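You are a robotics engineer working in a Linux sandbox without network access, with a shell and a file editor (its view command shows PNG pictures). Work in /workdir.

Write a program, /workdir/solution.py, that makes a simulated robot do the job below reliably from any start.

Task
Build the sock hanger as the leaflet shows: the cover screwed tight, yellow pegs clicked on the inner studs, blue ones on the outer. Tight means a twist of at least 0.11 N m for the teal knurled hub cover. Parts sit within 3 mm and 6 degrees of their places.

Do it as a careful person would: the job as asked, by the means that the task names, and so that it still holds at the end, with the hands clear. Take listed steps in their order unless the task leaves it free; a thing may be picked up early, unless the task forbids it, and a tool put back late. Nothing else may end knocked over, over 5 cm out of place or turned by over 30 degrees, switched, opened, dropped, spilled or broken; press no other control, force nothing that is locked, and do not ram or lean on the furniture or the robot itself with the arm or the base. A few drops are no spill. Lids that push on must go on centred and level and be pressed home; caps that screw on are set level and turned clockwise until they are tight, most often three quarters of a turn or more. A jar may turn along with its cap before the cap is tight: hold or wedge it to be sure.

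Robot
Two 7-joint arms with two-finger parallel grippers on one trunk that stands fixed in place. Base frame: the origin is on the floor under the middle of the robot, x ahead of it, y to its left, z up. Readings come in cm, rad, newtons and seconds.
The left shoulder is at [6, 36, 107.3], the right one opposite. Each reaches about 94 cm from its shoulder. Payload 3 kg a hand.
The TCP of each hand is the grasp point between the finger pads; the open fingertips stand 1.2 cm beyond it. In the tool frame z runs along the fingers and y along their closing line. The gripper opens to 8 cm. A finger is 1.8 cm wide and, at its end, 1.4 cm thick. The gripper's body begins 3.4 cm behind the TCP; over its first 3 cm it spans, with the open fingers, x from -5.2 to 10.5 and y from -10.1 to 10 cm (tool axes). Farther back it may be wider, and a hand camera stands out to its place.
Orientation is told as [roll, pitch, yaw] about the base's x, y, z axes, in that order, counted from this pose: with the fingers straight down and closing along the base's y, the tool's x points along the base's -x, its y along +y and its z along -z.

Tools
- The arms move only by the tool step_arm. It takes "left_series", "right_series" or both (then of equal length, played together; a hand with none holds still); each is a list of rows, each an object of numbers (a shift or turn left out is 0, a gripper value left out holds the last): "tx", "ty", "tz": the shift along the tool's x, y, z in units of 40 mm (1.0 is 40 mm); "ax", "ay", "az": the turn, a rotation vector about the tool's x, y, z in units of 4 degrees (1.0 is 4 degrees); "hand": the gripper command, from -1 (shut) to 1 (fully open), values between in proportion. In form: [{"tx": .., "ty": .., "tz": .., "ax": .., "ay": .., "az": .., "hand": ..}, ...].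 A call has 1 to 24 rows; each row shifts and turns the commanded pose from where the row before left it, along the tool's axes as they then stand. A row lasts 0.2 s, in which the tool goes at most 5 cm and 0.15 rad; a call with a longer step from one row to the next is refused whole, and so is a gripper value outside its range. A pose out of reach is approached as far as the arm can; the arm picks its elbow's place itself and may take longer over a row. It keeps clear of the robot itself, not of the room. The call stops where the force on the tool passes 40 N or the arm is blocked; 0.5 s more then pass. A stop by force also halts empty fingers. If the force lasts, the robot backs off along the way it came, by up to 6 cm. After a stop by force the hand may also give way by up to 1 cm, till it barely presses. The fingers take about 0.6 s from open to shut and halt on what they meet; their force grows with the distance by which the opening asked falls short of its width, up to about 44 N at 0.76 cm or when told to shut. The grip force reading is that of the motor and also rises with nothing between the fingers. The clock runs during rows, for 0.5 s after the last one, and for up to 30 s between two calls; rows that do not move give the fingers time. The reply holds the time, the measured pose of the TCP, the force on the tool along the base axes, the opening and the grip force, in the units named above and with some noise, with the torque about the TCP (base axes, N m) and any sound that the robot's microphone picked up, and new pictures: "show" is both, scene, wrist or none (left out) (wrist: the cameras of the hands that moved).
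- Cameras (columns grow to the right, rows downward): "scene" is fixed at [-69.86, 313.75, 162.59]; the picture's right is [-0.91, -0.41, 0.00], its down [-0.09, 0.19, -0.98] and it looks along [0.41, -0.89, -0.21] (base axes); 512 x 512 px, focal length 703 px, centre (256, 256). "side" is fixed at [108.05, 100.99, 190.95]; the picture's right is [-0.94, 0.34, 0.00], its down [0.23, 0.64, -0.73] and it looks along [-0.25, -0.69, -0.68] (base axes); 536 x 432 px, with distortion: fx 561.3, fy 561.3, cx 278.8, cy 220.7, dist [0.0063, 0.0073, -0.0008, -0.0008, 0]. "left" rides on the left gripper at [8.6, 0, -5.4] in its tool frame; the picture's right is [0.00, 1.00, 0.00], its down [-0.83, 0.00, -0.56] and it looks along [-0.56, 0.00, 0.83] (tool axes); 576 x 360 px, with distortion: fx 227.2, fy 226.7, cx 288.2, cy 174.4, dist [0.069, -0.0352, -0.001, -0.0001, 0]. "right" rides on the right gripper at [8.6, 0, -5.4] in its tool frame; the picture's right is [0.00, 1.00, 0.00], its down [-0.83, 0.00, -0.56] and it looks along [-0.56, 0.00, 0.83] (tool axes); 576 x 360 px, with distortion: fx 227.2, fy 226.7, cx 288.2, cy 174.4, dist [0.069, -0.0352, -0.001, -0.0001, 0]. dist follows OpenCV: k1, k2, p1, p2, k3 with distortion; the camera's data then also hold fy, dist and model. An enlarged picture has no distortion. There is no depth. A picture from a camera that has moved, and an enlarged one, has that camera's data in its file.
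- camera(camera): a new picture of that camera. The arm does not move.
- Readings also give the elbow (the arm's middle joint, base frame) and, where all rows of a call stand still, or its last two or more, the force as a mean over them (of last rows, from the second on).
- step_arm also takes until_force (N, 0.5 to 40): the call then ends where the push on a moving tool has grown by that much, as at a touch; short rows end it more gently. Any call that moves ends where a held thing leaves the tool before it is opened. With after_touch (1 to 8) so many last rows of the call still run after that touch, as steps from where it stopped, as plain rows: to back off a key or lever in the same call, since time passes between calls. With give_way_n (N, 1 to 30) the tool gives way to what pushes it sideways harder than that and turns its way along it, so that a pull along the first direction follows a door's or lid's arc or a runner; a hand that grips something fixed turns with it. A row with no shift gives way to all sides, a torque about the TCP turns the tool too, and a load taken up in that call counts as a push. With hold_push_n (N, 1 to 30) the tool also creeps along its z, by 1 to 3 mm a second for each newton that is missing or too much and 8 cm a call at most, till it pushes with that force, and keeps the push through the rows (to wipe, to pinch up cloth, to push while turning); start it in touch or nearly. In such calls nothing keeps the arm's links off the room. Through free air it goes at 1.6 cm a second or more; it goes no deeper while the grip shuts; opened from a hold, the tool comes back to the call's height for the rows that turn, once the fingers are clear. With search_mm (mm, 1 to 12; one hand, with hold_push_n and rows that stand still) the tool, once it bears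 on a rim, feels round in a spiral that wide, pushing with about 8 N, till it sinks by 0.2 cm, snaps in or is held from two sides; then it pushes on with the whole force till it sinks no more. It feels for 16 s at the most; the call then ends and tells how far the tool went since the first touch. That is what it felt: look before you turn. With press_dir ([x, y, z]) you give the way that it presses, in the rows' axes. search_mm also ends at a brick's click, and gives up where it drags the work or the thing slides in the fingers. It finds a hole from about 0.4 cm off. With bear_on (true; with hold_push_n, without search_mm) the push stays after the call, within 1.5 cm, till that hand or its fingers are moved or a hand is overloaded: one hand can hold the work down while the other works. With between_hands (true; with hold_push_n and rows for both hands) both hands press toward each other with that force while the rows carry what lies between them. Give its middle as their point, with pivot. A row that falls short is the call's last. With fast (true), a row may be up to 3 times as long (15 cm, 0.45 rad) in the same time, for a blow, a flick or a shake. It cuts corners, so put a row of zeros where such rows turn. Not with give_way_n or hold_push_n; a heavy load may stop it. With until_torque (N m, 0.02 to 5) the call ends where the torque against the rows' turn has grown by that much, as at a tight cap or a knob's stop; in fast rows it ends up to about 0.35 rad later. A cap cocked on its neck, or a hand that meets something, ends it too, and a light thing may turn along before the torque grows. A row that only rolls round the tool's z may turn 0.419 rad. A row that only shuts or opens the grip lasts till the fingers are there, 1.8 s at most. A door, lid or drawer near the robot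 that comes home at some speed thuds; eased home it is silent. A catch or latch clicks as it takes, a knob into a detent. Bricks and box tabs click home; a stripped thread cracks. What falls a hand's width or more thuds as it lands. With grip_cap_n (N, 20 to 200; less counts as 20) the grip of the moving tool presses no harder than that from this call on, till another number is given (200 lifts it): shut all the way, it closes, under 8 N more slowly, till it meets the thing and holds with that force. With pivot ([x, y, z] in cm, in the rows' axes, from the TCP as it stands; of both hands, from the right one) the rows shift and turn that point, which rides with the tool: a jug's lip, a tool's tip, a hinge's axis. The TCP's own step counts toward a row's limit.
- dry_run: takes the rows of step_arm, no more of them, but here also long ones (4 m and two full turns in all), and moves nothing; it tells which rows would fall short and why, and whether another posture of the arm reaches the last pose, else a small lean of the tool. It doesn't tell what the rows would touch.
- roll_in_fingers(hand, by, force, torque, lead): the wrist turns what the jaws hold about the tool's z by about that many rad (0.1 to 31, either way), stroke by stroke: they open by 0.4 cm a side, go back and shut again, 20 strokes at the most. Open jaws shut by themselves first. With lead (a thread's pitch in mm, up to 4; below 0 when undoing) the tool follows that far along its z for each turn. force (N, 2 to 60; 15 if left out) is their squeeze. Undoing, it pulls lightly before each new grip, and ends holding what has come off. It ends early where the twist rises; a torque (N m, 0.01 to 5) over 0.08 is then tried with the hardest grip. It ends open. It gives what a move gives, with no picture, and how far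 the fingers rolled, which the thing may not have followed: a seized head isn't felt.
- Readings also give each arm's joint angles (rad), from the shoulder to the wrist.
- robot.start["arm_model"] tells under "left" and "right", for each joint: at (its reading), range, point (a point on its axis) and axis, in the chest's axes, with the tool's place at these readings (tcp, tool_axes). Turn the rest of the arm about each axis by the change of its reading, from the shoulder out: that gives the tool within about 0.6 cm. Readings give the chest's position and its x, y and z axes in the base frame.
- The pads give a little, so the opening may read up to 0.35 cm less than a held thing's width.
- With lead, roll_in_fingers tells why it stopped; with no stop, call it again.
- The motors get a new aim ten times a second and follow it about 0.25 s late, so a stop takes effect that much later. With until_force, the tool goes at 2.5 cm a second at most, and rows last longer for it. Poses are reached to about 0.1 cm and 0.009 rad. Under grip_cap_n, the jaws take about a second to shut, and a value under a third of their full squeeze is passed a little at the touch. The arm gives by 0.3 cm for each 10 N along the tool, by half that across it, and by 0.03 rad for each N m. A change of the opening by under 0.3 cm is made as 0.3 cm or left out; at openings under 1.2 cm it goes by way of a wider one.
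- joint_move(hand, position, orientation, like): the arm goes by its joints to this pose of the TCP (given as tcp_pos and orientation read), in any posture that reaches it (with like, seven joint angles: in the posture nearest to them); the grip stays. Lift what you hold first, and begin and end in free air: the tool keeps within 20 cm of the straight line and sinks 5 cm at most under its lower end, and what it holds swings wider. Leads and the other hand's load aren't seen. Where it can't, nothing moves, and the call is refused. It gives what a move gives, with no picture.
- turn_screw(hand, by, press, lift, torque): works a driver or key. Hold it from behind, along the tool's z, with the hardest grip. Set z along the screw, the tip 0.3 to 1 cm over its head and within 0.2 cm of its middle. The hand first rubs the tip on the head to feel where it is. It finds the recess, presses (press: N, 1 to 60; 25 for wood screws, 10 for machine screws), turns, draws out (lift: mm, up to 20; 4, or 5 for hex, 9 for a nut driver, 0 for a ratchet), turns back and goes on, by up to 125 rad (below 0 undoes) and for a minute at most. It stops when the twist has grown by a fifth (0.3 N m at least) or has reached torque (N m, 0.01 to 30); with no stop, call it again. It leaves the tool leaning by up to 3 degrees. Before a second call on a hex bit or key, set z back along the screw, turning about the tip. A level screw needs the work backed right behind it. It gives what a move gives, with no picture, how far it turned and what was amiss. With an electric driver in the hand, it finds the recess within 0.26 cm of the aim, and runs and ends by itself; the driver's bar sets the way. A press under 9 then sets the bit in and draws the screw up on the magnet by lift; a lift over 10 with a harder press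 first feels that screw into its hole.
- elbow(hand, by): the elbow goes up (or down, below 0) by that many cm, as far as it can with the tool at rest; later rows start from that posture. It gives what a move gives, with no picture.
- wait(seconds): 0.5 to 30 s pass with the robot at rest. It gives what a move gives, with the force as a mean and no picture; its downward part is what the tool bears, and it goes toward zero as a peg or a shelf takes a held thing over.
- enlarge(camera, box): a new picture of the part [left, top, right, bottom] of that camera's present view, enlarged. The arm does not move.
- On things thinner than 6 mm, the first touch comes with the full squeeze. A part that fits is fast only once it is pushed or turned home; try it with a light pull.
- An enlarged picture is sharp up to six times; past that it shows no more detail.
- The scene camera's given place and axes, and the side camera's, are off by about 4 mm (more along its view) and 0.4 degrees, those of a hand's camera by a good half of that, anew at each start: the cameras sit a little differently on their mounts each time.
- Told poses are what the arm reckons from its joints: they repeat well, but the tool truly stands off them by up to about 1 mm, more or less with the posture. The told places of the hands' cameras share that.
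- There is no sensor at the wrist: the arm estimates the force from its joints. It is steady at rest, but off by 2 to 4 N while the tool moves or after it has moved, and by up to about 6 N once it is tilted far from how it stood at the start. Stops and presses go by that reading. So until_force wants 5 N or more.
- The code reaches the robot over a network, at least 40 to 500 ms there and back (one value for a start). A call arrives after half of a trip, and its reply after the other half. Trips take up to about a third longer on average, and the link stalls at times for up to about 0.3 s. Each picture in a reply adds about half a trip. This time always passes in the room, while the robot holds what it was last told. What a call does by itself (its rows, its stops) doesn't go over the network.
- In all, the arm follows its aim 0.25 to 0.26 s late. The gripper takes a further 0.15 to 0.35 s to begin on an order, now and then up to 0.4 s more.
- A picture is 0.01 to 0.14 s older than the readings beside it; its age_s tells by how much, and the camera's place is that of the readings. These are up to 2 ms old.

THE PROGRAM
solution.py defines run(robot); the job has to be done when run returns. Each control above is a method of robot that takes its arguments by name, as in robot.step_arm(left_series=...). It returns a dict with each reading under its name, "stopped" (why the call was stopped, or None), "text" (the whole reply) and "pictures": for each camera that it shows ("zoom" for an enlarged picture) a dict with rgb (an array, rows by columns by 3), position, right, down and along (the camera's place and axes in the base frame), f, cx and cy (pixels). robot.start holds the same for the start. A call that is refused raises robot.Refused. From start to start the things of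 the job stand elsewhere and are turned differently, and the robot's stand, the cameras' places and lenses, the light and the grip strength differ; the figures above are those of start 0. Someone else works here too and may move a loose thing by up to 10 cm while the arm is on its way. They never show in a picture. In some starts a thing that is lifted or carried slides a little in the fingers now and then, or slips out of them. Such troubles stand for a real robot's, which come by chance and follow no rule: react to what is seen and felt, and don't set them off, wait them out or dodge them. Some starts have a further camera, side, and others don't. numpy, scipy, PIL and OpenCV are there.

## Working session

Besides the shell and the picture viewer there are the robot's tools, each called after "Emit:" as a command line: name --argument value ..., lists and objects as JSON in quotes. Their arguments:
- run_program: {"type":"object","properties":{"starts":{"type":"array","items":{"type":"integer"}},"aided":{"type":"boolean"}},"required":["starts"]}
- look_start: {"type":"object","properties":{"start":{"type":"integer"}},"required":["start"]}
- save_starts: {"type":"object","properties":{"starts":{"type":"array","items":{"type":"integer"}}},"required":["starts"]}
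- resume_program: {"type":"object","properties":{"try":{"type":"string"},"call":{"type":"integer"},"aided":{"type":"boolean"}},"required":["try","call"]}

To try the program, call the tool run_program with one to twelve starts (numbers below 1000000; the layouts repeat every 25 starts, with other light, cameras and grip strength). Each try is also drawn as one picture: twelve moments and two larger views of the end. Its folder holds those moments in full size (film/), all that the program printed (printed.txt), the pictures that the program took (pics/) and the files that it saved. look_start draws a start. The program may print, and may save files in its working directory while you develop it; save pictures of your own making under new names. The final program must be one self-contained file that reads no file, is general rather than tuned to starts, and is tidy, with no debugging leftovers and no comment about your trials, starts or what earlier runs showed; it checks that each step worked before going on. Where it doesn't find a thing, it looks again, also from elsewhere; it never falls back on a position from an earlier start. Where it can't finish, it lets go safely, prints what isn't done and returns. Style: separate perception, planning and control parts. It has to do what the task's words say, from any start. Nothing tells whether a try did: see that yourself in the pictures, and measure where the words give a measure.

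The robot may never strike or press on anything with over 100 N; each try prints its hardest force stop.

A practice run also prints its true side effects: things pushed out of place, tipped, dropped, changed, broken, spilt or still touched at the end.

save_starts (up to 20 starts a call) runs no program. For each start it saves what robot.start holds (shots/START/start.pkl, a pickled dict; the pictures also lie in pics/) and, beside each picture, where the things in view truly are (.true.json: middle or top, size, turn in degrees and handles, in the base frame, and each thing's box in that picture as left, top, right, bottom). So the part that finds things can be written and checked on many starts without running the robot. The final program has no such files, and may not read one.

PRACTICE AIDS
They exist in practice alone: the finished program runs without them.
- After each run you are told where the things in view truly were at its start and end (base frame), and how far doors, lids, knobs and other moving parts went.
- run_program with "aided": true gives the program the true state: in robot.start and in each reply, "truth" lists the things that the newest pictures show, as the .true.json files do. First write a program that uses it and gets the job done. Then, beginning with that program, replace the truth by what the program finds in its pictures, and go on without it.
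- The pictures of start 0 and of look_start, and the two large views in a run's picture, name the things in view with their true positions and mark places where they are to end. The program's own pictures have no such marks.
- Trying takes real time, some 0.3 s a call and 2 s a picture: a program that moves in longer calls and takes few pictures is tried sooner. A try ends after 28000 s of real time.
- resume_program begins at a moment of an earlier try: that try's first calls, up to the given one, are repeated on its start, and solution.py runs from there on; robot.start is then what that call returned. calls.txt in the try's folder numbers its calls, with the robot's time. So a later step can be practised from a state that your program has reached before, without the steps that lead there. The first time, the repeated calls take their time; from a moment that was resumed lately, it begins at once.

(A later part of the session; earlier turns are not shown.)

View /workdir/runs/018_start207/film.png

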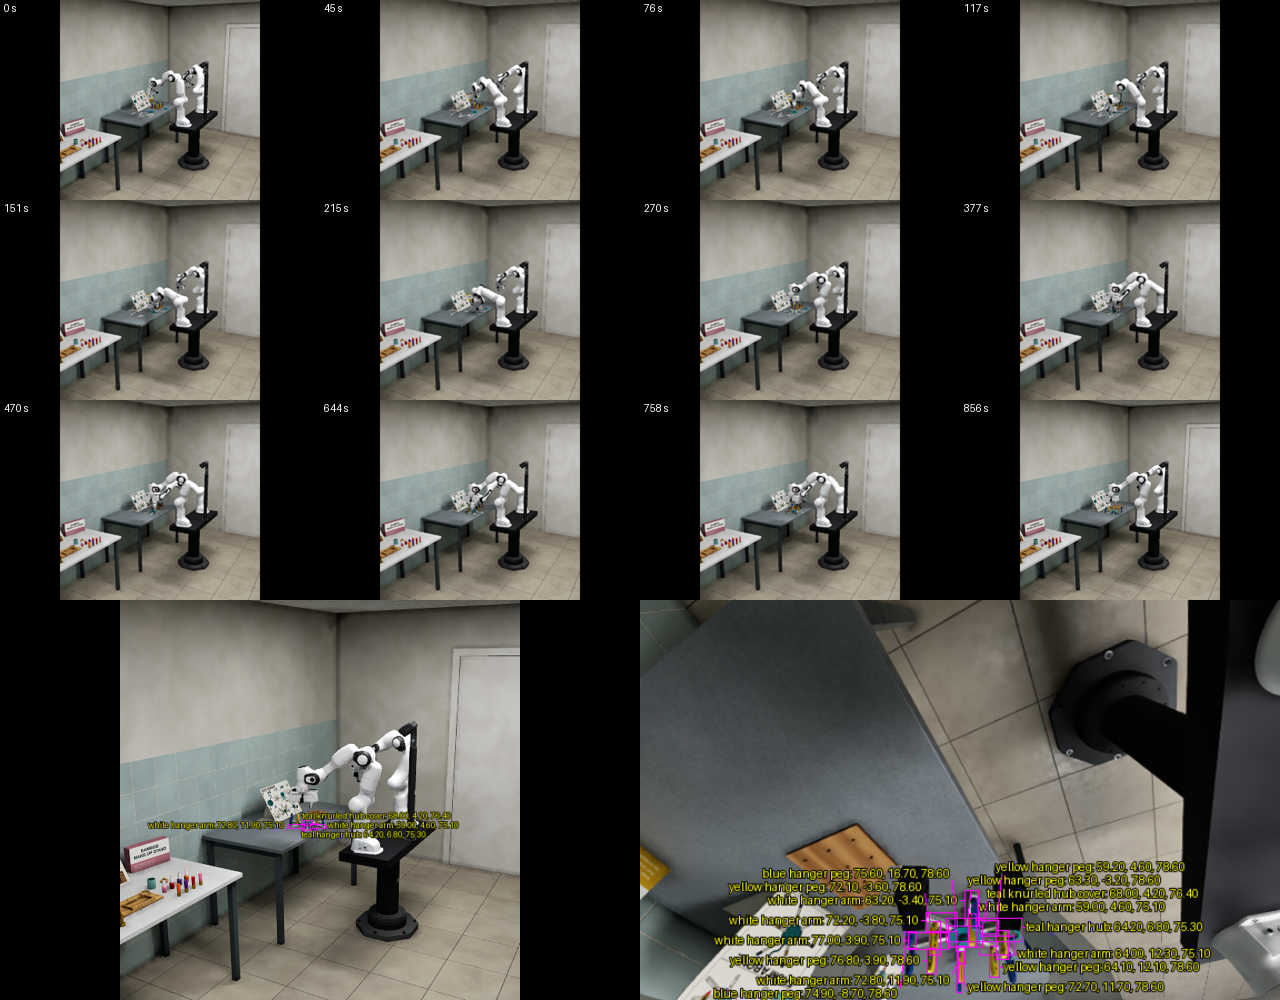

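```bash
cd /workdir; sed -n 1,330p runs/018_start207/log.txt | cut -c1-190
```

```text
> recover 0 t=0
> take_stock 0 t=0
    1 t=5.5 l23 p=[57.92 21.03 98.7 ] a=[-3.14  0.6 ] F=[ 0.4 -0.4 -1.4] Mz=-0.04 w=8.0 
    3 t=9.0 l5 p=[77.96 20.95 98.77] a=[-3.14  0.6 ] F=[ 1.4 -1.2 -1.2] Mz=0.1 w=8.0 
    5 t=15.3 r23 p=[ 57.85 -20.92  98.7 ] a=[-3.14  0.6 ] F=[-2.8 -1.7  0.3] Mz=0.07 w=8.0 
    7 t=18.1 r5 p=[ 77.96 -21.1   98.66] a=[3.14 0.6 ] F=[-2.  -1.4  0. ] Mz=-0.19 w=8.0 
  STOCK table 73.94 hub [ 72.75   4.2   73.94 -22.09] board [ 78.05 -24.86  73.94  92.6 ] edge 51.8 backdrop 99.80000000000001
    c[ 59.7 -22.1   0. ] a[ 59.   26.2 -87.3] a[ 74.2  33.3 -90. ] a[ 91.   28.1 -83.4] a[ 79.4  24.2 -75.3] a[ 70.9  33.3 -90. ] a[  65.4   20.1 -107.5] b[ 83.9 -32.1  92.6] y[ 78.4 -32.4  
> site_hub 8 t=None
> move_hanger 8 t=None 
> take 8 t=None  
    9 t=25.9 r15 p=[ 46.12 -46.01 102.01] a=[ 1.14 -0.01] F=[-0.2 -0.3  0.5] Mz=-0.12 w=8.0 
    10 t=28.9 l6 p=[72.77  4.3  82.28] a=[ 3.01 -0.  ] F=[ 0.3 -0.3 -0.7] Mz=0.05 w=2.94 
  FIT 11 rest hub s=0.73 n=1110 at=[ 72.81   4.03  73.83 -22.4 ] d=[ 0.11 -0.13 -0.11  0.    0.   -0.31]
    12 t=34.3 l6 p=[72.9   3.96 76.81] a=[3.01 0.  ] F=[ 0.5 -0.3  0.4] Mz=0.08 w=2.94 
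    13 t=35.8 l1 p=[72.88  3.96 76.8 ] a=[3.01 0.  ] F=[ 0.  -0.9  1.2] Mz=0.1 w=0.65 
  TOOK hub left spoke None grip [ 0.    0.    2.95 -2.88  0.  ] goal [ 67.     3.    73.94 -35.  ] cost 0.04
> put_down 13 t=35.8 left 
    14 t=38.2 l7 p=[66.93  2.84 77.68] a=[2.8 0. ] F=[ 0.4 -0.5 -1.5] Mz=-0.05 w=0.65 
    15 t=39.8 l3 p=[67.15  2.98 76.79] a=[2.79 0.  ] F=[0.2 0.3 1.4] Mz=0.04 w=0.65 
    16 t=41.4 l1 p=[67.14  2.99 76.69] a=[2.79 0.  ] F=[ 0.  -1.5 -0.5] Mz=0.08 w=2.94 
    17 t=42.9 l2 p=[67.09  2.97 80.14] a=[2.79 0.  ] F=[ 0.  -0.7  0.6] Mz=0.07 w=2.94 
> calibrate 17 t=42.9 right
    18 t=44.8 l5 p=[67.08  2.98 94.08] a=[2.79 0.01] F=[ 0.1 -0.9 -1.4] Mz=0.09 w=2.94 
    19 t=49.3 l17 p=[ 45.97  46.01 102.03] a=[-1.14 -0.  ] F=[ 1.3 -1.9 -1.5] Mz=0.04 w=2.94 
    20 t=52.9 r13 p=[67.49  2.56 82.37] a=[-0.55  0.  ] F=[ 1.1 -0.9  0.4] Mz=-0.05 w=4.99 
  FIT 21 rest hub s=0.88 n=1091 at=[ 67.31   2.93  73.93 -34.32] d=[0.29 0.12 0.1  0.   0.   0.68]
    22 t=57.1 r11 p=[66.43  1.9  82.44] a=[ 0.86 -0.25] F=[-0.7 -1.3  0. ] Mz=-0.12 w=4.99 
  FIT 23 rest hub s=0.91 n=1180 at=[ 67.3    3.07  73.95 -34.37] d=[-0.08  0.12  0.02  0.    0.   -0.06]
    24 t=61.2 r11 p=[66.92  3.55 82.73] a=[ 2.25 -0.  ] F=[ 0.4 -1.8  0.1] Mz=-0.13 w=4.99 
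  FIT 25 rest hub s=0.83 n=1100 at=[ 67.2    3.04  73.98 -34.31] d=[-0.07 -0.08  0.04  0.    0.    0.07]
    26 t=65.1 r10 p=[63.29  1.85 82.18] a=[-2.83  0.45] F=[-1.2 -0.5  0.5] Mz=-0.19 w=4.99 
  FIT 27 rest hub s=0.85 n=871 at=[ 67.17   2.97  73.94 -34.33] d=[ 0.02 -0.08 -0.04  0.    0.   -0.03]
  MOUNT right [-0.011, -0.049, -0.078, -0.01, 0.1, 0.101] bias [0. 0. 0.] hub [ 67.23   2.98  73.99 -34.38]
> calibrate 27 t=None left
    28 t=68.2 r4 p=[63.29  1.65 94.  ] a=[-2.83  0.45] F=[-1.4 -0.9 -0.6] Mz=-0.1 w=4.99 
    29 t=72.6 r17 p=[ 46.1  -46.   101.86] a=[ 1.14 -0.  ] F=[0.  0.1 1.4] Mz=0.08 w=4.99 
    30 t=76.1 l13 p=[67.67  3.34 82.85] a=[0.63 0.  ] F=[ 0.1  0.3 -0.4] Mz=0.12 w=4.96 
  FIT 31 rest hub s=0.87 n=1076 at=[ 67.55   3.16  73.79 -34.81] d=[ 0.17  0.32 -0.2   0.    0.   -0.43]
    32 t=80.2 l11 p=[66.6   4.04 82.35] a=[-0.78 -0.26] F=[ 1.4 -0.5 -1.5] Mz=-0.02 w=4.96 
  FIT 33 rest hub s=0.88 n=1176 at=[ 67.58   2.73  73.88 -34.84] d=[ 0.27 -0.34  0.09  0.    0.   -0.03]
    34 t=84.4 l11 p=[67.15  2.25 82.62] a=[-2.18 -0.  ] F=[ 0.4 -0.8  0.2] Mz=0.06 w=4.96 
  FIT 35 rest hub s=0.82 n=1077 at=[ 67.18   2.65  73.84 -34.84] d=[-0.28 -0.29 -0.04  0.    0.   -0.  ]
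    36 t=88.3 l10 p=[63.33  3.63 82.04] a=[2.9  0.46] F=[ 2.6  0.  -1.8] Mz=0.03 w=4.96 
  FIT 37 rest hub s=0.90 n=884 at=[ 67.1    2.93  73.68 -34.81] d=[-0.23  0.17 -0.15  0.    0.    0.03]
  MOUNT left [-0.041, -0.186, -0.27, 0.025, -0.038, -0.028] bias [0.   0.   0.07] hub [ 67.32   2.93  73.99 -34.82]
> fit_arm 37 t=None
> take 37 t=None  
    38 t=93.1 l12 p=[66.13 22.5  80.95] a=[-1.87 -0.  ] F=[ 0.  -1.7 -0.9] Mz=-0.1 w=2.36 
  FIT 39 rest arm s=0.92 n=265 at=[  67.26   25.6    73.98 -107.35] d=[ 0.04  0.14 -0.    0.    0.    0.17]
    40 t=97.1 l5 p=[66.28 22.52 75.66] a=[-1.88  0.  ] F=[-0.4 -2.2  0.2] Mz=0.08 w=2.36 
    41 t=98.7 l1 p=[66.28 22.52 75.66] a=[-1.88 -0.  ] F=[-0.4 -2.  -0.1] Mz=0.09 w=1.3 
  TOOK arm left spoke 4 grip [ 3.3   0.    1.55 -0.    0.  ] goal [  64.51    1.61   73.99 -154.82] cost 0.74
    42 t=101.9 l11 p=[61.66  0.21 77.01] a=[-2.7  0. ] F=[ 0.5 -1.4 -0.1] Mz=0.04 w=1.3 
  FIT 43 held arm s=1.00 n=101 at=[  64.57    1.6    75.36 -154.29] d=[-0.06 -0.03  0.01  0.    0.03  0.06]
  FIT 43 rest hub s=0.83 n=981 at=[ 67.31   2.91  74.01 -34.88] d=[ 0.   -0.02  0.02  0.    0.   -0.05]
    44 t=104.1 l1 p=[61.54  0.26 76.79] a=[-2.71 -0.  ] F=[ 0.1 -1.3 -0.1] Mz=-0.02 w=1.3 
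    45 t=105.6 l2 p=[61.44  0.17 76.79] a=[-2.72 -0.  ] F=[ 1.  -0.6 -0.9] Mz=-0.03 w=1.3 
    46 t=106.9 l2 p=[61.54  0.24 76.78] a=[-2.71 -0.  ] F=[ 1.4 -0.7 -2.7] Mz=-0.04 w=1.3 
    47 t=108.3 l2 p=[61.53  0.22 76.3 ] a=[-2.72 -0.  ] F=[ 0.4  0.1 -0.3] Mz=-0.2 w=1.3 
    48 t=109.9 l3 p=[61.53  0.2  75.73] a=[-2.72 -0.  ] F=[-0.2 -0.6 -0.5] Mz=-0.05 w=1.3 
    49 t=111.4 l1 p=[61.53  0.21 75.73] a=[-2.72 -0.  ] F=[-0.4 -0.5 -0.5] Mz=-0.05 w=2.39 
    50 t=112.8 l2 p=[61.52  0.2  79.69] a=[-2.72 -0.  ] F=[ 0.4  0.5 -0.5] Mz=-0.08 w=2.39 
  FIT 51 rest hub s=0.86 n=629 at=[ 67.34   2.93  74.02 -34.82] d=[0.02 0.03 0.01 0.   0.   0.05]
  SEAT 51 arm 4 s=0.95 [-0.03 -0.01 -0.03 -0.02  0.01 -0.64]
> fit_arm 51 t=None
> take 51 t=None  
    52 t=116.6 l9 p=[58.72 28.8  81.14] a=[-1.52 -0.  ] F=[-0.1  1.  -1.2] Mz=-0.08 w=2.39 
  FIT 53 rest arm s=0.91 n=268 at=[ 58.83  32.09  73.99 -87.13] d=[-0.02  0.14 -0.    0.    0.    0.16]
    54 t=120.7 l6 p=[59.02 28.71 75.47] a=[-1.52  0.  ] F=[-0.3 -0.5 -1. ] Mz=-0.09 w=2.39 
    55 t=122.3 l1 p=[59.03 28.74 75.51] a=[-1.52  0.  ] F=[ 1.  -0.3 -0.8] Mz=-0.21 w=1.3 
  TOOK arm left spoke 5 grip [ 3.3   0.    1.55 -0.    0.  ] goal [ 67.08  -0.16  74.02 -94.82] cost 1.03
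    56 t=126.3 l15 p=[66.83 -3.53 77.06] a=[-1.66  0.  ] F=[ 0.6  0.  -0.1] Mz=0.02 w=1.3 
  FIT 57 held arm s=1.00 n=102 at=[ 67.15  -0.06  75.5  -94.98] d=[-0.03  0.04  0.02 -0.    0.09 -0.09]
  FIT 57 rest hub s=0.82 n=874 at=[ 67.32   2.93  73.99 -34.81] d=[-0.02 -0.01 -0.03  0.    0.    0.02]
    58 t=128.4 l1 p=[66.76 -3.56 76.61] a=[-1.66  0.  ] F=[ 0.6 -0.2 -0.8] Mz=-0.01 w=1.3 
    59 t=129.8 l2 p=[66.82 -3.52 76.  ] a=[-1.66  0.  ] F=[-0.5 -1.7 -0.4] Mz=0.1 w=1.3 
    60 t=131.3 l3 p=[66.78 -3.52 75.45] a=[-1.65  0.  ] F=[0.2 0.  0. ] Mz=0.05 w=1.3 
    61 t=132.9 l1 p=[66.77 -3.53 75.46] a=[-1.65  0.  ] F=[ 0.3 -0.4 -0.3] Mz=0.05 w=2.39 
    62 t=134.4 l2 p=[66.81 -3.48 79.45] a=[-1.65  0.  ] F=[ 0.4 -1.1 -2. ] Mz=-0.06 w=2.39 
  FIT 63 rest hub s=0.79 n=567 at=[ 67.32   2.94  73.98 -35.01] d=[-0.01  0.01 -0.01  0.    0.   -0.2 ]
  SEAT 63 arm 5 s=0.88 [ 0.03 -0.    0.   -0.01  0.24  0.22]
> fit_arm 63 t=None
> take 63 t=None  
    64 t=138.0 l8 p=[78.81 26.6  80.97] a=[-1.32 -0.  ] F=[-0.4 -1.1 -0.9] Mz=0.09 w=2.39 
  FIT 65 rest arm s=0.92 n=266 at=[ 78.06  29.86  73.98 -74.02] d=[ 0.03  0.15 -0.    0.    0.    1.31]
    66 t=142.0 l5 p=[78.94 26.71 75.52] a=[-1.29  0.  ] F=[ 0.6 -2.  -1.5] Mz=0.08 w=2.39 
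    67 t=143.7 l1 p=[78.95 26.7  75.55] a=[-1.29  0.  ] F=[ 0.6 -1.5 -1.4] Mz=0.08 w=1.3 
  TOOK arm left spoke 0 grip [ 3.3   0.    1.55 -0.    0.  ] goal [ 69.86   1.16  73.98 -35.01] cost 1.15
    68 t=147.2 l13 p=[72.43 -0.75 77.  ] a=[-0.62  0.  ] F=[ 0.8 -0.6 -0.5] Mz=0.05 w=1.3 
  FIT 69 held arm s=1.00 n=100 at=[ 69.72   1.19  75.42 -35.03] d=[-0.01 -0.02  0.01  0.    0.03  0.01]
  FIT 69 rest hub s=0.87 n=753 at=[ 67.29   2.89  73.99 -34.41] d=[ 0.01 -0.05  0.01  0.    0.    0.6 ]
    70 t=149.4 l1 p=[72.63 -0.67 76.67] a=[-0.59  0.  ] F=[ 0.   0.5 -0.3] Mz=0.0 w=1.3 
    71 t=150.7 l2 p=[72.51 -0.74 76.66] a=[-0.59  0.  ] F=[ 0.6 -0.7 -0.3] Mz=0.01 w=1.3 
    72 t=152.1 l2 p=[72.6  -0.68 76.61] a=[-0.59  0.  ] F=[ 0.1 -0.5 -0.4] Mz=0.01 w=1.3 
    73 t=153.5 l2 p=[72.62 -0.67 76.12] a=[-0.59  0.  ] F=[ 1.2 -0.7 -1. ] Mz=0.17 w=1.3 
    74 t=155.1 l3 p=[72.64 -0.69 75.58] a=[-0.59  0.  ] F=[-0.5 -1.3  0. ] Mz=0.12 w=1.3 
    75 t=156.7 l1 p=[72.64 -0.69 75.58] a=[-0.59  0.  ] F=[-0.7 -1.3  0.1] Mz=0.12 w=2.39 
    76 t=158.0 l2 p=[72.54 -0.66 79.57] a=[-0.59  0.  ] F=[-0.9 -0.5 -0.9] Mz=0.01 w=2.39 
  FIT 77 rest hub s=0.85 n=497 at=[ 67.32   2.95  73.99 -35.07] d=[-0.01  0.06 -0.01  0.    0.   -0.66]
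  SEAT 77 arm 0 s=0.92 [ 0.02  0.05  0.02 -0.04  0.21  0.39]
> fit_arm 77 t=None
> set_aside 77 t=None arm 
> take 77 t=None  
    78 t=161.8 l8 p=[70.53 33.54 82.24] a=[-0.26  0.1 ] F=[ 0.3 -1.2 -0.9] Mz=0.11 w=2.11 
  FIT 79 rest arm s=0.90 n=513 at=[ 71.15  39.25  73.97 -91.25] d=[-0.05  0.27 -0.01  0.    0.   -1.26]
    80 t=166.1 l5 p=[70.7  33.61 76.79] a=[-0.28  0.1 ] F=[ 1.1 -0.1 -0.6] Mz=0.1 w=2.11 
    81 t=167.6 l1 p=[70.71 33.61 76.81] a=[-0.29  0.1 ] F=[ 0.8 -1.  -0.6] Mz=0.07 w=0.5 
  TOOK arm left spoke None grip [ 5.62 -0.31  2.8   1.31  0.1 ] goal [ 69.    39.    73.99 -90.  ] cost 3.8
> put_down 81 t=167.6 left 
    82 t=169.2 l3 p=[68.66 33.37 77.56] a=[-0.26  0.1 ] F=[-0.2  0.  -1.2] Mz=0.11 w=0.5 
    83 t=170.6 l2 p=[68.72 33.42 76.83] a=[-0.26  0.1 ] F=[ 0.7 -0.7 -0.5] Mz=0.0 w=0.5 
    84 t=172.2 l1 p=[68.72 33.4  76.83] a=[-0.26  0.1 ] F=[ 0.8 -0.5 -0.2] Mz=0.01 w=2.2 
    85 t=173.5 l2 p=[68.73 33.37 80.29] a=[-0.26  0.1 ] F=[ 0.8 -1.8 -0.3] Mz=0.01 w=2.2 
> fit_arm 85 t=173.5
> take 85 t=173.5  
    86 t=176.6 l10 p=[68.99 35.66 81.15] a=[-1.58  0.  ] F=[ 0.7 -0.5 -1.5] Mz=-0.05 w=2.48 
  FIT 87 rest arm s=0.91 n=264 at=[ 69.03  39.02  73.98 -89.79] d=[-0.02  0.03 -0.    0.    0.    0.2 ]
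    88 t=180.7 l6 p=[69.04 35.74 75.51] a=[-1.56 -0.  ] F=[ 0.6  0.2 -0.7] Mz=-0.02 w=2.48 
    89 t=182.1 l1 p=[69.04 35.75 75.53] a=[-1.56 -0.  ] F=[ 0.7  0.3 -0.7] Mz=-0.03 w=1.3 
  TOOK arm left spoke 1 grip [ 3.3   0.    1.55 -0.    0.  ] goal [70.13  4.26 73.99 24.93] cost 1.67
    90 t=187.1 l19 p=[73.04  5.65 76.85] a=[ 0.44 -0.01] F=[ 0.4 -1.4 -1.1] Mz=0.03 w=1.3 
  FIT 91 held arm s=1.00 n=100 at=[70.07  4.22 75.35 25.  ] d=[-0.03 -0.03 -0.   -0.   -0.03  0.09]
  FIT 91 rest hub s=0.81 n=732 at=[ 67.34   2.94  74.01 -34.7 ] d=[0.02 0.01 0.02 0.   0.   0.36]
    92 t=189.2 l1 p=[73.15  5.67 76.68] a=[ 0.44 -0.  ] F=[ 0.6 -1.   0.1] Mz=-0.02 w=1.3 
    93 t=190.6 l2 p=[73.13  5.67 76.05] a=[ 0.44 -0.01] F=[ 0.6 -0.5 -0.7] Mz=0.09 w=1.3 
    94 t=192.1 l3 p=[73.14  5.7  75.61] a=[ 0.44 -0.  ] F=[ 0.8 -1.   0.1] Mz=0.06 w=1.3 
    95 t=193.4 l1 p=[73.14  5.7  75.61] a=[ 0.44 -0.  ] F=[ 0.  -1.3  0.4] Mz=0.08 w=2.39 
    96 t=194.8 l2 p=[73.15  5.71 79.56] a=[ 0.44 -0.  ] F=[ 1.5 -0.1  0.3] Mz=0.0 w=2.39 
  FIT 97 rest hub s=0.82 n=490 at=[ 67.32   2.95  73.99 -35.01] d=[-0.02 -0.01 -0.02  0.    0.   -0.31]
  SEAT 97 arm 1 s=0.91 [0.03 0.03 0.02 0.   0.27 0.34]
> fit_arm 97 t=None
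> take 97 t=None  
    98 t=199.6 l15 p=[74.11 35.86 80.86] a=[-1.57 -0.  ] F=[ 0.4 -0.5 -0.5] Mz=0.03 w=2.39 
  FIT 99 rest arm s=0.92 n=268 at=[ 74.46  39.23  73.98 -89.57] d=[-0.08  0.25 -0.    0.    0.    0.42]
    100 t=203.7 l5 p=[74.47 35.9  75.56] a=[-1.56 -0.  ] F=[-0.3 -1.8 -0.3] Mz=0.12 w=2.39 
    101 t=205.0 l1 p=[74.46 35.89 75.52] a=[-1.56 -0.  ] F=[-0.4 -1.6 -0.3] Mz=0.12 w=1.3 
  TOOK arm left spoke 3 grip [ 3.3   0.    1.55 -0.    0.  ] goal [ 64.78   4.73  73.99 144.99] cost 1.89
    102 t=210.0 l20 p=[62.    6.71 76.83] a=[ 2.54 -0.  ] F=[ 1.1 -0.6  0. ] Mz=0.08 w=1.3 
  FIT 103 held arm s=1.00 n=101 at=[ 64.79   4.87  75.33 145.19] d=[-0.01 -0.05 -0.   -0.   -0.04  0.13]
  FIT 103 rest hub s=0.84 n=625 at=[ 67.38   2.9   74.03 -34.24] d=[0.08 0.   0.04 0.   0.   0.77]
    104 t=212.1 l1 p=[62.09  6.58 76.65] a=[ 2.54 -0.01] F=[ 0.9 -0.1 -1.2] Mz=-0.08 w=1.3 
    105 t=213.4 l2 p=[62.07  6.55 76.67] a=[ 2.54 -0.  ] F=[ 0.5  0.1 -0.7] Mz=-0.07 w=1.3 
    106 t=214.8 l2 p=[62.05  6.56 76.08] a=[ 2.54 -0.  ] F=[ 1.6 -1.8 -1.3] Mz=0.02 w=1.3 
    107 t=216.4 l3 p=[62.09  6.56 75.63] a=[ 2.54 -0.  ] F=[ 0.5 -0.8 -0.5] Mz=-0.08 w=1.3 
    108 t=218.0 l1 p=[62.09  6.56 75.61] a=[ 2.54 -0.  ] F=[ 0.5 -0.8 -0.2] Mz=-0.07 w=2.39 
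    109 t=219.4 l2 p=[62.03  6.55 79.58] a=[ 2.54 -0.  ] F=[ 0.2 -1.2 -1.3] Mz=-0.11 w=2.39 
  FIT 110 rest hub s=0.76 n=417 at=[ 67.37   2.91  74.02 -34.49] d=[-0.02 -0.01 -0.01  0.    0.   -0.24]
  SEAT 110 arm 3 s=0.92 [0.   0.03 0.01 0.01 0.03 0.17]
> fit_arm 110 t=None
> set_aside 110 t=None arm 
> take 110 t=None  
    111 t=223.6 l9 p=[90.95 28.34 82.45] a=[3.   0.38] F=[ 0.6  0.5 -1.5] Mz=0.01 w=2.11 
  FIT 112 rest arm s=0.80 n=526 at=[ 90.64  33.95  73.99 -83.09] d=[0.07 0.3  0.   0.   0.   0.32]
    113 t=227.7 l6 p=[91.28 28.29 77.01] a=[3.   0.38] F=[ 1.2 -0.5 -1.3] Mz=0.08 w=2.11 
    114 t=229.2 l1 p=[91.27 28.31 76.98] a=[3.   0.38] F=[ 1.5 -0.6 -1.5] Mz=0.09 w=0.47 
  TOOK arm left spoke None grip [ 5.68 -0.06  2.97 -1.83  0.38] goal [ 81.5   34.    73.99 -83.41] cost 7.2
> put_down 114 t=229.2 left 
    115 t=232.1 l5 p=[82.16 28.2  77.76] a=[3.   0.38] F=[-0.3 -0.2 -2.1] Mz=-0.05 w=0.47 
    116 t=234.4 l3 p=[82.05 28.42 76.99] a=[2.99 0.37] F=[ 0.3 -0.1 -0.8] Mz=0.21 w=0.47 
    117 t=236.0 l1 p=[82.01 28.5  77.01] a=[2.99 0.37] F=[ 0.4 -0.2 -0.9] Mz=0.16 w=2.17 
    118 t=237.3 l2 p=[81.98 28.47 80.42] a=[2.99 0.37] F=[ 1.   0.3 -1.5] Mz=0.08 w=2.17 
> fit_arm 118 t=237.3
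> take 118 t=237.3  
    119 t=241.3 l14 p=[81.9  30.78 81.07] a=[-1.45  0.  ] F=[ 1.4 -0.3  0.4] Mz=-0.05 w=2.45 
  FIT 120 rest arm s=0.88 n=272 at=[ 81.4   34.24  73.99 -83.4 ] d=[-0.25 -0.08 -0.    0.    0.    0.01]
    121 t=245.4 l6 p=[81.82 30.89 75.51] a=[-1.46  0.  ] F=[ 1.4 -2.3 -0.7] Mz=0.11 w=2.45 
    122 t=247.1 l1 p=[81.81 30.9  75.52] a=[-1.45  0.  ] F=[ 1.3 -2.7 -0.6] Mz=0.1 w=1.3 
  TOOK arm left spoke 2 grip [ 3.3   0.    1.55 -0.    0.  ] goal [67.61  6.   74.02 85.51] cost 2.43
    123 t=252.9 l24 p=[67.86  9.31 77.43] a=[1.49 0.  ] F=[-0.3 -1.3 -1.7] Mz=0.13 w=1.3 
    124 t=254.4 l2 p=[67.84  9.32 76.96] a=[1.49 0.  ] F=[-0.9  0.1 -1.6] Mz=0.0 w=1.3 
  FIT 125 held arm s=1.00 n=99 at=[67.5   6.08 75.4  85.24] d=[ 0.03  0.02 -0.01 -0.   -0.1  -0.04]
  FIT 125 rest hub s=0.81 n=534 at=[ 67.35   2.93  74.01 -34.43] d=[-0.03  0.02 -0.01  0.    0.    0.05]
    126 t=256.6 l1 p=[67.81  9.32 76.64] a=[1.5 0. ] F=[-0.4 -0.2  0.2] Mz=0.05 w=1.3 
    127 t=258.1 l2 p=[67.81  9.32 76.11] a=[1.5 0. ] F=[ 1.4 -1.3  0. ] Mz=-0.03 w=1.3 
    128 t=259.7 l3 p=[67.88  9.34 75.55] a=[1.5 0. ] F=[ 1.3 -0.4 -0.8] Mz=0.02 w=1.3 
    129 t=261.0 l1 p=[67.89  9.34 75.55] a=[1.5 0. ] F=[ 1.2 -0.7 -0.5] Mz=0.02 w=2.39 
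    130 t=262.5 l2 p=[67.85  9.37 79.53] a=[1.5 0. ] F=[ 0.3 -0.7 -1.1] Mz=-0.16 w=2.39 
  FIT 131 rest hub s=0.80 n=339 at=[ 67.36   2.97  74.   -35.01] d=[-0.02  0.03 -0.    0.    0.   -0.57]
  SEAT 131 arm 2 s=0.89 [-0.04 -0.02  0.    0.02  0.15  0.78]
> fit_cover 131 t=None
> take 131 t=None  
    132 t=265.5 l5 p=[67.86  9.31 94.02] a=[1.5 0. ] F=[-0.6 -0.3 -2. ] Mz=0.0 w=2.39 
    133 t=270.3 l19 p=[ 45.83  45.93 102.03] a=[-1.14 -0.  ] F=[-0.2  0.1 -1.1] Mz=-0.06 w=2.39 
    134 t=272.9 r8 p=[ 59.67 -22.11  81.57] a=[1.57 0.  ] F=[-0.9 -1.1  0. ] Mz=-0.26 w=4.59 
  FIT 135 rest cover s=0.07 n=540 at=[ 59.95 -21.72  73.99   0.  ] d=[0.26 0.43 0.   0.   0.   0.  ]
!! 135 None Starting over from what is done: the cover part is not where it was.
> recover 135 t=None
> take_stock 135 t=None
    136 t=275.6 r5 p=[ 59.79 -22.1   94.1 ] a=[1.57 0.  ] F=[ 0.5 -1.9 -1.3] Mz=0.04 w=4.59 
    137 t=279.6 l15 p=[57.94 20.98 98.71] a=[-3.14  0.6 ] F=[ 0.8 -1.1 -0.9] Mz=0.25 w=7.97 
    139 t=282.3 l5 p=[77.95 21.03 98.71] a=[3.14 0.59] F=[ 1.4  0.7 -0.7] Mz=-0.04 w=7.97 
    141 t=286.7 r13 p=[ 58.   -20.95  98.71] a=[-3.14  0.59] F=[-2.7 -1.2  1. ] Mz=-0.19 w=8.0 
    143 t=289.3 r5 p=[ 78.02 -21.09  98.67] a=[3.14 0.6 ] F=[-3.  -3.   2.1] Mz=0.23 w=8.0 
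  STOCK table 73.99 hub [ 67.14   3.06  73.99 -35.28] board [ 78.08 -24.9   73.99  92.49] edge 51.8 backdrop 100.0
    c[ 58.4 -29.9   0. ] b[ 83.9 -32.2  92.5] y[ 78.4 -32.4  92.5] b[ 72.9 -32.6  92.5] y[ 83.7 -27.2  92.5] b[ 78.2 -27.4  92.5] y[ 72.7 -27.6  92.5] y[ 83.5 -22.2  92.5] y[ 78.  -22.4  92.
> fit_cover 144 t=None
> take 144 t=None  
    145 t=296.1 l16 p=[ 46.01  45.9  102.2 ] a=[-1.14  0.  ] F=[ 0.7 -2.  -1. ] Mz=-0.01 w=7.97 
    146 t=298.7 r8 p=[ 58.32 -29.96  81.58] a=[-3.14  0.  ] F=[-1.5 -1.2  0.2] Mz=0.11 w=4.59 
  FIT 147 rest cover s=0.84 n=542 at=[ 58.31 -29.93  73.98   0.  ] d=[-0.05 -0.04 -0.01  0.    0.    0.  ]
    148 t=302.9 r6 p=[ 58.3  -29.92  75.96] a=[-3.14  0.  ] F=[-0.6 -1.4  0.4] Mz=0.12 w=4.59 
    149 t=305.1 r1 p=[ 58.31 -29.91  75.93] a=[-3.14 -0.  ] F=[-0.3 -0.9  0.4] Mz=0.0 w=3.07 
  TOOK cover right spoke 0 grip [0.   0.   2.   3.14 0.  ] goal [67.14  3.06 75.39  9.72] cost 0.05
    150 t=308.7 r12 p=[63.5 -0.4 81.3] a=[-2.38  0.  ] F=[-0.8 -1.7  0. ] Mz=-0.02 w=3.07 
  FIT 151 held cover s=0.76 n=184 at=[63.62 -0.34 79.53 43.47] d=[ 0.13 -0.01  0.1   0.03 -0.13  0.  ]
  FIT 151 rest hub s=0.73 n=392 at=[ 67.29   3.07  74.01 -34.86] d=[0.11 0.1  0.03 0.   0.   0.42]
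    152 t=311.2 r2 p=[67.23  2.94 79.99] a=[-2.38 -0.01] F=[-1.5 -2.5 -0.4] Mz=-0.01 w=3.04 
    153 t=312.3 r1 p=[67.14  3.04 78.96] a=[-2.38 -0.  ] F=[-0.5 -2.1  0.2] Mz=0.0 w=3.07 
    154 t=313.7 r2 p=[67.16  3.03 78.97] a=[-2.38 -0.  ] F=[-0.4 -2.1 -0.1] Mz=0.01 w=3.07 
    155 t=315.7 r5 p=[67.26  3.07 77.95] a=[-2.38 -0.  ] F=[-1.8 -1.6  4.5] Mz=0.03 w=3.07 
> screw 155 t=315.7 right 5.1 12.0
    156 t=321.4 r24 p=[67.4   2.99 77.73] a=[-1.2 -0. ] F=[ 1.1 -2.4 11.5] Mz=-0.03 w=3.07 
    157 t=322.8 r2 p=[67.34  2.99 77.74] a=[-1.21 -0.  ] F=[ 1.2 -1.8  4.6] Mz=0.11 w=3.07 
    158 t=324.8 r1 p=[67.31  2.99 77.73] a=[-1.21 -0.  ] F=[ 0.3 -0.6  0.6] Mz=0.04 w=4.56 
    159 t=326.1 r1 p=[67.27  2.98 78.7 ] a=[-1.21 -0.  ] F=[-0.7 -0.7  0.3] Mz=-0.09 w=4.56 
> tighten 159 t=326.1
    160 t=331.9 r24 p=[67.24  2.99 80.07] a=[1.84 0.  ] F=[ 0.  -2.3 -0.9] Mz=-0.09 w=4.56 
    161 t=335.8 r15 p=[67.26  2.98 80.31] a=[-2.37  0.  ] F=[-0.6 -2.5 -0.2] Mz=-0.14 w=4.56 
  SCREWED 162 cover [67.31  3.12 75.89] hub [ 67.31   3.1   73.97 -34.56] h 1.917
    163 t=339.3 r4 p=[67.34  3.13 77.91] a=[-2.38 -0.  ] F=[-0.7 -1.6 -0.4] Mz=-0.07 w=4.56 
    164 t=340.8 r1 p=[67.33  3.13 77.91] a=[-2.38 -0.  ] F=[-0.8 -1.3 -0.3] Mz=-0.1 w=3.1 
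> screw 164 t=340.8 right 5.1 12.0
    165 t=346.6 r24 p=[67.44  3.32 77.73] a=[-1.2  0. ] F=[-3.  -0.3 13. ] Mz=0.03 w=3.1 
    166 t=348.2 r3 p=[67.39  3.21 77.76] a=[-1.2  0. ] F=[-0.3 -0.1  5.3] Mz=-0.14 w=3.1 
    167 t=350.1 r1 p=[67.39  3.18 77.75] a=[-1.2  0. ] F=[-1.3 -1.4  0.4] Mz=-0.04 w=4.59 
    168 t=351.5 r1 p=[67.28  3.18 78.73] a=[-1.2  0. ] F=[-1.9 -1.1  0.2] Mz=-0.15 w=4.59 
    169 t=357.3 r24 p=[67.23  3.16 79.96] a=[1.84 0.  ] F=[-1.2 -2.3 -0.7] Mz=-0.1 w=4.59 
    170 t=361.5 r15 p=[67.25  3.16 80.21] a=[-2.38 -0.  ] F=[ 0.3 -1.4  0.1] Mz=0.02 w=4.59 
  SCREWED 171 cover [67.48  3.16 75.74] hub [ 67.48   3.15  74.   -35.23] h 1.738
    172 t=365.2 r4 p=[67.56  3.12 77.7 ] a=[-2.38 -0.  ] F=[-0.5 -0.5  0.5] Mz=0.15 w=4.59 
    173 t=367.7 r1 p=[67.56  3.13 77.72] a=[-2.38 -0.  ] F=[-0.5 -0.5  0.6] Mz=0.11 w=3.04 
> screw 173 t=367.7 right 5.1 12.0
    174 t=373.4 r24 p=[67.67  3.34 77.54] a=[-1.2  -0.01] F=[-1.4 -1.7 13.2] Mz=0.12 w=3.04 
    175 t=375.0 r3 p=[67.53  3.24 77.55] a=[-1.2 -0. ] F=[-0.2 -0.3  3.9] Mz=-0.07 w=3.04 
    176 t=377.1 r1 p=[67.51  3.24 77.55] a=[-1.2  -0.01] F=[-0.9 -1.1  0. ] Mz=-0.05 w=4.62 
    177 t=378.2 r1 p=[67.46  3.07 78.52] a=[-1.2  -0.01] F=[-1.  -1.9 -0.2] Mz=-0.2 w=4.62 
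    178 t=383.9 r24 p=[67.46  3.15 80.03] a=[ 1.83 -0.  ] F=[-2.8 -2.5 -0.1] Mz=-0.01 w=4.62 
    179 t=387.9 r15 p=[67.51  3.14 80.33] a=[-2.38 -0.  ] F=[-1.6 -2.3 -1. ] Mz=-0.07 w=4.62 
  SCREWED 180 cover [67.6   3.21 75.56] hub [ 67.6    3.2   74.   -35.78] h 1.565
    181 t=391.4 r4 p=[67.63  3.22 77.62] a=[-2.38 -0.  ] F=[-0.9 -2.9 -0.1] Mz=0.02 w=4.62 
    182 t=393.6 r1 p=[67.63  3.22 77.63] a=[-2.38  0.  ] F=[-0.8 -3.1  0.1] Mz=0.06 w=3.1 
> screw 182 t=393.6 right 3.79708018875514 12.0
    183 t=398.4 r18 p=[67.79  3.34 77.48] a=[ 0.11 -0.01] F=[-2.1 -1.7 11.3] Mz=0.19 w=3.1 
    184 t=399.8 r2 p=[67.68  3.32 77.47] a=[ 0.11 -0.01] F=[-0.4 -1.5  4.6] Mz=0.03 w=3.1 
    185 t=401.4 r1 p=[67.63  3.21 77.31] a=[ 0.1 -0. ] F=[-1.1 -2.2  0.4] Mz=-0.07 w=4.59 
    186 t=402.6 r1 p=[67.57  3.15 78.47] a=[ 0.1 -0. ] F=[-1.  -1.8 -0.6] Mz=0.07 w=4.59 
    187 t=408.6 r24 p=[67.6   3.17 79.99] a=[ 3.09 -0.  ] F=[-0.2 -1.4 -0.9] Mz=-0.22 w=4.59 
    188 t=410.8 r6 p=[67.57  3.18 80.09] a=[-2.38 -0.01] F=[-0.1 -2.3 -0.2] Mz=-0.16 w=4.59 
  SCREWED 189 cover [67.83  3.35 75.45] hub [ 67.83   3.34  74.01 -39.37] h 1.44
    190 t=414.4 r4 p=[67.89  3.4  77.49] a=[-2.38  0.01] F=[ 1.  -1.3  0.6] Mz=-0.08 w=4.59 
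    191 t=416.7 r1 p=[67.87  3.4  77.5 ] a=[-2.38  0.01] F=[ 0.7 -1.2  0.9] Mz=-0.13 w=3.1 
> screw 191 t=416.7 right 2.62 28.0
    192 t=421.7 r12 p=[68.43  3.53 77.12] a=[ 1.3 -0. ] F=[ 0.3 -1.8  2. ] Mz=-0.04 w=3.04 stopped in row 12 (right hand): the torque grew by the amount asked; the commanded pose is now the 
    193 t=423.1 r2 p=[68.41  3.54 77.12] a=[ 1.3  -0.01] F=[ 0.7 -2.3  1.8] Mz=-0.03 w=3.04 
    194 t=424.6 r1 p=[68.41  3.54 77.13] a=[ 1.3  -0.01] F=[ 0.  -1.9  1.3] Mz=-0.07 w=4.62 
    195 t=425.8 r1 p=[68.44  3.54 78.2 ] a=[ 1.3  -0.01] F=[ 0.4 -2.   0.2] Mz=-0.11 w=4.62 
    196 t=431.0 r21 p=[67.82  3.39 80.16] a=[-2.38  0.  ] F=[-0.8 -0.6  0.2] Mz=-0.06 w=4.62 
  SCREWED 197 cover [68.13  3.74 75.44] hub [ 68.13   3.74  74.   -47.2 ] h 1.446
    198 t=434.5 r4 p=[68.15  3.78 77.55] a=[-2.38 -0.01] F=[-0.5 -2.3  0.2] Mz=0.1 w=4.62 
    199 t=436.6 r1 p=[68.14  3.78 77.55] a=[-2.38 -0.01] F=[-0.3 -2.3  0.2] Mz=0.08 w=3.1 
> screw 199 t=436.6 right 2.62 28.0
    200 t=439.9 r12 p=[68.56  4.04 77.09] a=[ 1.3  -0.01] F=[-2.3 -3.  26.2] Mz=0.29 w=3.04 
    201 t=441.7 r4 p=[68.34  3.89 77.1 ] a=[ 1.29 -0.01] F=[ 0.3 -0.4  8. ] Mz=0.15 w=3.04 
    202 t=443.7 r1 p=[68.33  3.87 77.11] a=[ 1.29 -0.01] F=[-1.  -2.   0.5] Mz=0.04 w=4.62 
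    203 t=444.8 r1 p=[68.14  3.76 77.71] a=[ 1.29 -0.  ] F=[-0.7 -2.1 -0.1] Mz=0.06 w=4.62 
    204 t=450.3 r21 p=[68.19  3.79 80.21] a=[-2.38 -0.  ] F=[-1.6 -1.   0.8] Mz=-0.05 w=4.62 
  SCREWED 205 cover [67.8   4.06 75.45] hub [ 67.8    4.04  73.96 -59.58] h 1.488
    206 t=454.0 r4 p=[67.75  4.03 77.43] a=[-2.38  0.  ] F=[-1.2 -1.7  1.3] Mz=0.05 w=4.62 
    207 t=455.6 r1 p=[67.75  4.03 77.45] a=[-2.38  0.  ] F=[-1.4 -1.7  1.5] Mz=0.07 w=3.1 
> screw 207 t=455.6 right 2.62 28.0
    208 t=459.4 r12 p=[68.17  4.29 77.14] a=[ 1.3  -0.01] F=[ 2.8 -4.2 27.2] Mz=0.24 w=3.04 
    209 t=461.1 r4 p=[67.86  4.2  77.14] a=[ 1.29 -0.  ] F=[ 1.4 -1.4  8.8] Mz=-0.01 w=3.04 
    210 t=463.1 r1 p=[67.83  4.21 77.14] a=[ 1.29 -0.  ] F=[ 0.5 -2.4  0.4] Mz=-0.15 w=4.62 
    211 t=464.2 r1 p=[67.71  4.03 77.83] a=[ 1.29 -0.  ] F=[-0.2 -2.5 -0.4] Mz=0.0 w=4.62 
    212 t=469.6 r21 p=[67.74  4.05 80.08] a=[-2.38 -0.  ] F=[-1.5 -1.8  0.4] Mz=-0.13 w=4.62 
  SCREWED 213 cover [67.89  4.25 75.43] hub [ 67.89   4.25  73.98 -77.7 ] h 1.456
> take_stock 213 t=None
    214 t=472.9 r5 p=[67.76  4.03 94.05] a=[-2.38 -0.  ] F=[-0.6 -0.9  0.2] Mz=0.02 w=4.62 
    215 t=476.9 l15 p=[57.88 20.92 98.59] a=[3.14 0.6 ] F=[ 0.7 -2.2 -2.4] Mz=0.2 w=7.97 
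    217 t=479.1 l5 p=[62.53 21.   98.44] a=[3.14 0.59] F=[ 1.1  0.5 -1.4] Mz=-0.11 w=7.97 stops so far: 1, the hardest at 40 N | stopped in row 3 (left hand): the force on the tool passed it
    219 t=482.5 r7 p=[ 57.88 -21.03  98.71] a=[3.14 0.6 ] F=[-1.7 -2.1  0.2] Mz=-0.07 w=8.0 stops so far: 1, the hardest at 40 N
    221 t=485.2 r5 p=[ 77.98 -20.97  98.73] a=[3.14 0.6 ] F=[-2.6 -1.4  0.8] Mz=-0.14 w=8.0 stops so far: 1, the hardest at 40 N
  STOCK table 73.99 hub [ 67.86   4.25  73.99 -78.2 ] board [ 78.08 -24.92  73.99  92.52] edge 51.8 backdrop 97.6
    b[ 83.9 -32.2  92.5] y[ 78.4 -32.4  92.5] b[ 72.9 -32.7  92.5] y[ 83.7 -27.2  92.5] b[ 78.2 -27.4  92.5] y[ 72.7 -27.7  92.5] y[ 83.5 -22.2  92.5] y[ 78.  -22.4  92.5] b[ 72.5 -22.7  92.
> fit_peg 222 t=None yellow
> take 222 t=None  
    223 t=491.9 l15 p=[ 46.01  45.94 102.06] a=[-1.13 -0.  ] F=[ 0.3 -0.6 -0.7] Mz=-0.18 w=7.97 stops so far: 1, the hardest at 40 N
    224 t=494.0 r5 p=[ 72.2  -17.67  85.08] a=[-3.09  0.  ] F=[-1.4 -1.1 -0.6] Mz=0.08 w=2.73 stops so far: 1, the hardest at 40 N
  FIT 225 rest peg s=0.92 n=521 at=[ 72.37 -17.65  74.79  92.66] d=[ 0.01 -0.11  0.01  0.02 -0.15  0.14]
    226 t=498.3 r6 p=[ 72.35 -17.68  79.49] a=[-3.1 -0. ] F=[-1.2 -2.8  1.2] Mz=0.02 w=2.73 stops so far: 1, the hardest at 40 N
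    227 t=499.9 r1 p=[ 72.35 -17.69  79.49] a=[-3.1 -0. ] F=[-0.9 -2.7  1.1] Mz=0.01 w=1.67 stops so far: 1, the hardest at 40 N
  TOOK yellow right spoke 0 grip [0.   0.   4.7  1.57 0.  ] goal [ 69.66  -4.37  75.39 101.8 ] cost 0.01
    228 t=502.1 r6 p=[69.62 -4.47 82.28] a=[-2.94  0.  ] F=[-0.9 -1.6  0. ] Mz=-0.09 w=1.67 stops so far: 1, the hardest at 40 N
  FIT 229 held peg s=0.93 n=428 at=[ 69.55  -4.38  77.52 101.86] d=[-0.04  0.04 -0.07 -0.11 -0.32  0.06]
  FIT 229 rest arm s=0.83 n=315 at=[ 68.4    1.29  73.98 -76.96] d=[-0.09 -0.08 -0.01  0.    0.    1.24]
    230 t=504.1 r1 p=[69.64 -4.12 81.35] a=[-2.92 -0.  ] F=[-0.1 -1.1  0.2] Mz=-0.07 w=1.67 stops so far: 1, the hardest at 40 N
    231 t=505.4 r2 p=[69.69 -4.27 81.35] a=[-2.92 -0.  ] F=[ 0.  -1.3  0.1] Mz=0.03 w=1.67 stops so far: 1, the hardest at 40 N
    232 t=506.8 r2 p=[69.78 -4.2  81.34] a=[-2.92 -0.  ] F=[-0.2 -1.3  0.3] Mz=-0.02 w=1.67 stops so far: 1, the hardest at 40 N
    233 t=508.2 r2 p=[69.78 -4.2  81.35] a=[-2.92 -0.  ] F=[-0.3 -1.2  0.4] Mz=-0.02 w=1.67 stops so far: 1, the hardest at 40 N
    234 t=509.6 r2 p=[69.68 -4.16 81.28] a=[-2.92 -0.  ] F=[-0.6 -1.2  0.2] Mz=-0.13 w=1.67 stops so far: 1, the hardest at 40 N
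    235 t=511.9 r7 p=[69.74 -4.16 80.47] a=[-2.92 -0.  ] F=[-3.1 -2.4 13. ] Mz=-0.1 w=1.67 stops so far: 1, the hardest at 40 N
    236 t=513.4 r2 p=[69.73 -4.16 80.08] a=[-2.92  0.  ] F=[-1.3 -1.4  8.8] Mz=-0.08 w=1.67 heard: snap | stops so far: 1, the hardest at 40 N
    237 t=514.7 r2 p=[69.66 -4.23 80.07] a=[-2.92 -0.  ] F=[-0.2 -0.7  1.4] Mz=-0.03 w=1.67 stops so far: 1, the hardest at 40 N
    238 t=516.3 r1 p=[69.66 -4.23 80.07] a=[-2.92 -0.  ] F=[-0.6 -1.   0.9] Mz=-0.01 w=2.67 stops so far: 1, the hardest at 40 N
    239 t=517.7 r2 p=[69.69 -4.2  83.63] a=[-2.92 -0.  ] F=[ 0.  -0.3 -0.1] Mz=-0.12 w=2.67 stops so far: 1, the hardest at 40 N
  SEAT 240 yellow 0 s=0.91 [-0.04 -0.05  0.13  0.53  0.18 -0.04]
> fit_peg 240 t=None yellow
> take 240 t=None  
    241 t=521.0 r7 p=[ 77.98 -22.41  84.98] a=[-3.09 -0.  ] F=[-0.4 -1.7  0.5] Mz=0.07 w=2.67 stops so far: 1, the hardest at 40 N
  FIT 242 rest peg s=0.90 n=512 at=[ 78.01 -22.45  74.79  92.71] d=[-0.03 -0.04  0.01 -0.   -0.12  0.19]
    243 t=525.4 r6 p=[ 78.08 -22.45  79.46] a=[-3.09  0.  ] F=[-1.5 -2.1  0.3] Mz=-0.14 w=2.67 stops so far: 1, the hardest at 40 N
    244 t=526.9 r1 p=[ 78.07 -22.46  79.47] a=[-3.09  0.  ] F=[-1.5 -2.2  0.5] Mz=-0.13 w=1.67 stops so far: 1, the hardest at 40 N
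  TOOK yellow right spoke 5 grip [0.   0.   4.7  1.57 0.  ] goal [61.3  -1.62 75.39 41.8 ] cost 0.2
    245 t=530.4 r13 p=[61.33 -1.63 82.35] a=[2.31 0.  ] F=[-1.3 -1.6  0.3] Mz=-0.25 w=1.67 stops so far: 1, the hardest at 40 N
  FIT 246 held peg s=0.93 n=450 at=[61.23 -1.62 77.52 41.93] d=[-0.03  0.03 -0.05 -0.32  0.15  0.  ]
  FIT 246 rest arm s=0.74 n=316 at=[  65.51    2.24   73.98 -134.85] d=[-0.01 -0.07 -0.01  0.    0.    3.34]
    247 t=532.5 r1 p=[61.57 -1.86 81.27] a=[ 2.35 -0.  ] F=[-1.  -1.5  0.3] Mz=-0.1 w=1.67 stops so far: 1, the hardest at 40 N
    248 t=535.1 r8 p=[61.62 -1.9  80.33] a=[ 2.35 -0.  ] F=[-3.8 -3.5 12.9] Mz=-0.06 w=1.67 stops so far: 1, the hardest at 40 N
    249 t=536.4 r2 p=[61.64 -1.89 79.97] a=[ 2.35 -0.  ] F=[-2.9 -2.8  8.8] Mz=-0.17 w=1.67 heard: snap | stops so far: 1, the hardest at 40 N
    250 t=537.8 r2 p=[61.6  -1.92 79.97] a=[ 2.35 -0.  ] F=[-1.  -2.   3.2] Mz=-0.05 w=1.67 stops so far: 1, the hardest at 40 N
    251 t=539.3 r1 p=[61.51 -1.87 79.86] a=[ 2.35 -0.  ] F=[-1.8 -2.8  0.1] Mz=0.07 w=2.67 stops so far: 1, the hardest at 40 N
    252 t=540.8 r2 p=[61.5  -1.91 83.34] a=[ 2.35 -0.  ] F=[-0.9 -3.  -0.9] Mz=0.07 w=2.67 stops so far: 1, the hardest at 40 N
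  SEAT 253 yellow 5 s=0.89 [ 0.05 -0.12  0.09  0.39 -0.05 -0.1 ]
> fit_peg 253 t=None yellow
> take 253 t=None  
    254 t=546.4 r19 p=[ 78.65 -32.31  84.96] a=[0.05 0.  ] F=[-1.6 -2.1 -0.5] Mz=0.15 w=2.67 stops so far: 1, the hardest at 40 N
  FIT 255 rest peg s=0.90 n=513 at=[ 78.33 -32.46  74.79  92.24] d=[-0.05  0.08  0.    0.    0.   -0.29]
    256 t=550.7 r5 p=[ 78.3  -32.57  79.37] a=[ 0.04 -0.  ] F=[-1. -1.  0.] Mz=-0.03 w=2.67 stops so far: 1, the hardest at 40 N
    257 t=552.0 r2 p=[ 78.32 -32.44  79.5 ] a=[ 0.04 -0.  ] F=[-1.2 -0.5 -1.1] Mz=0.13 w=2.67 stops so far: 1, the hardest at 40 N
```

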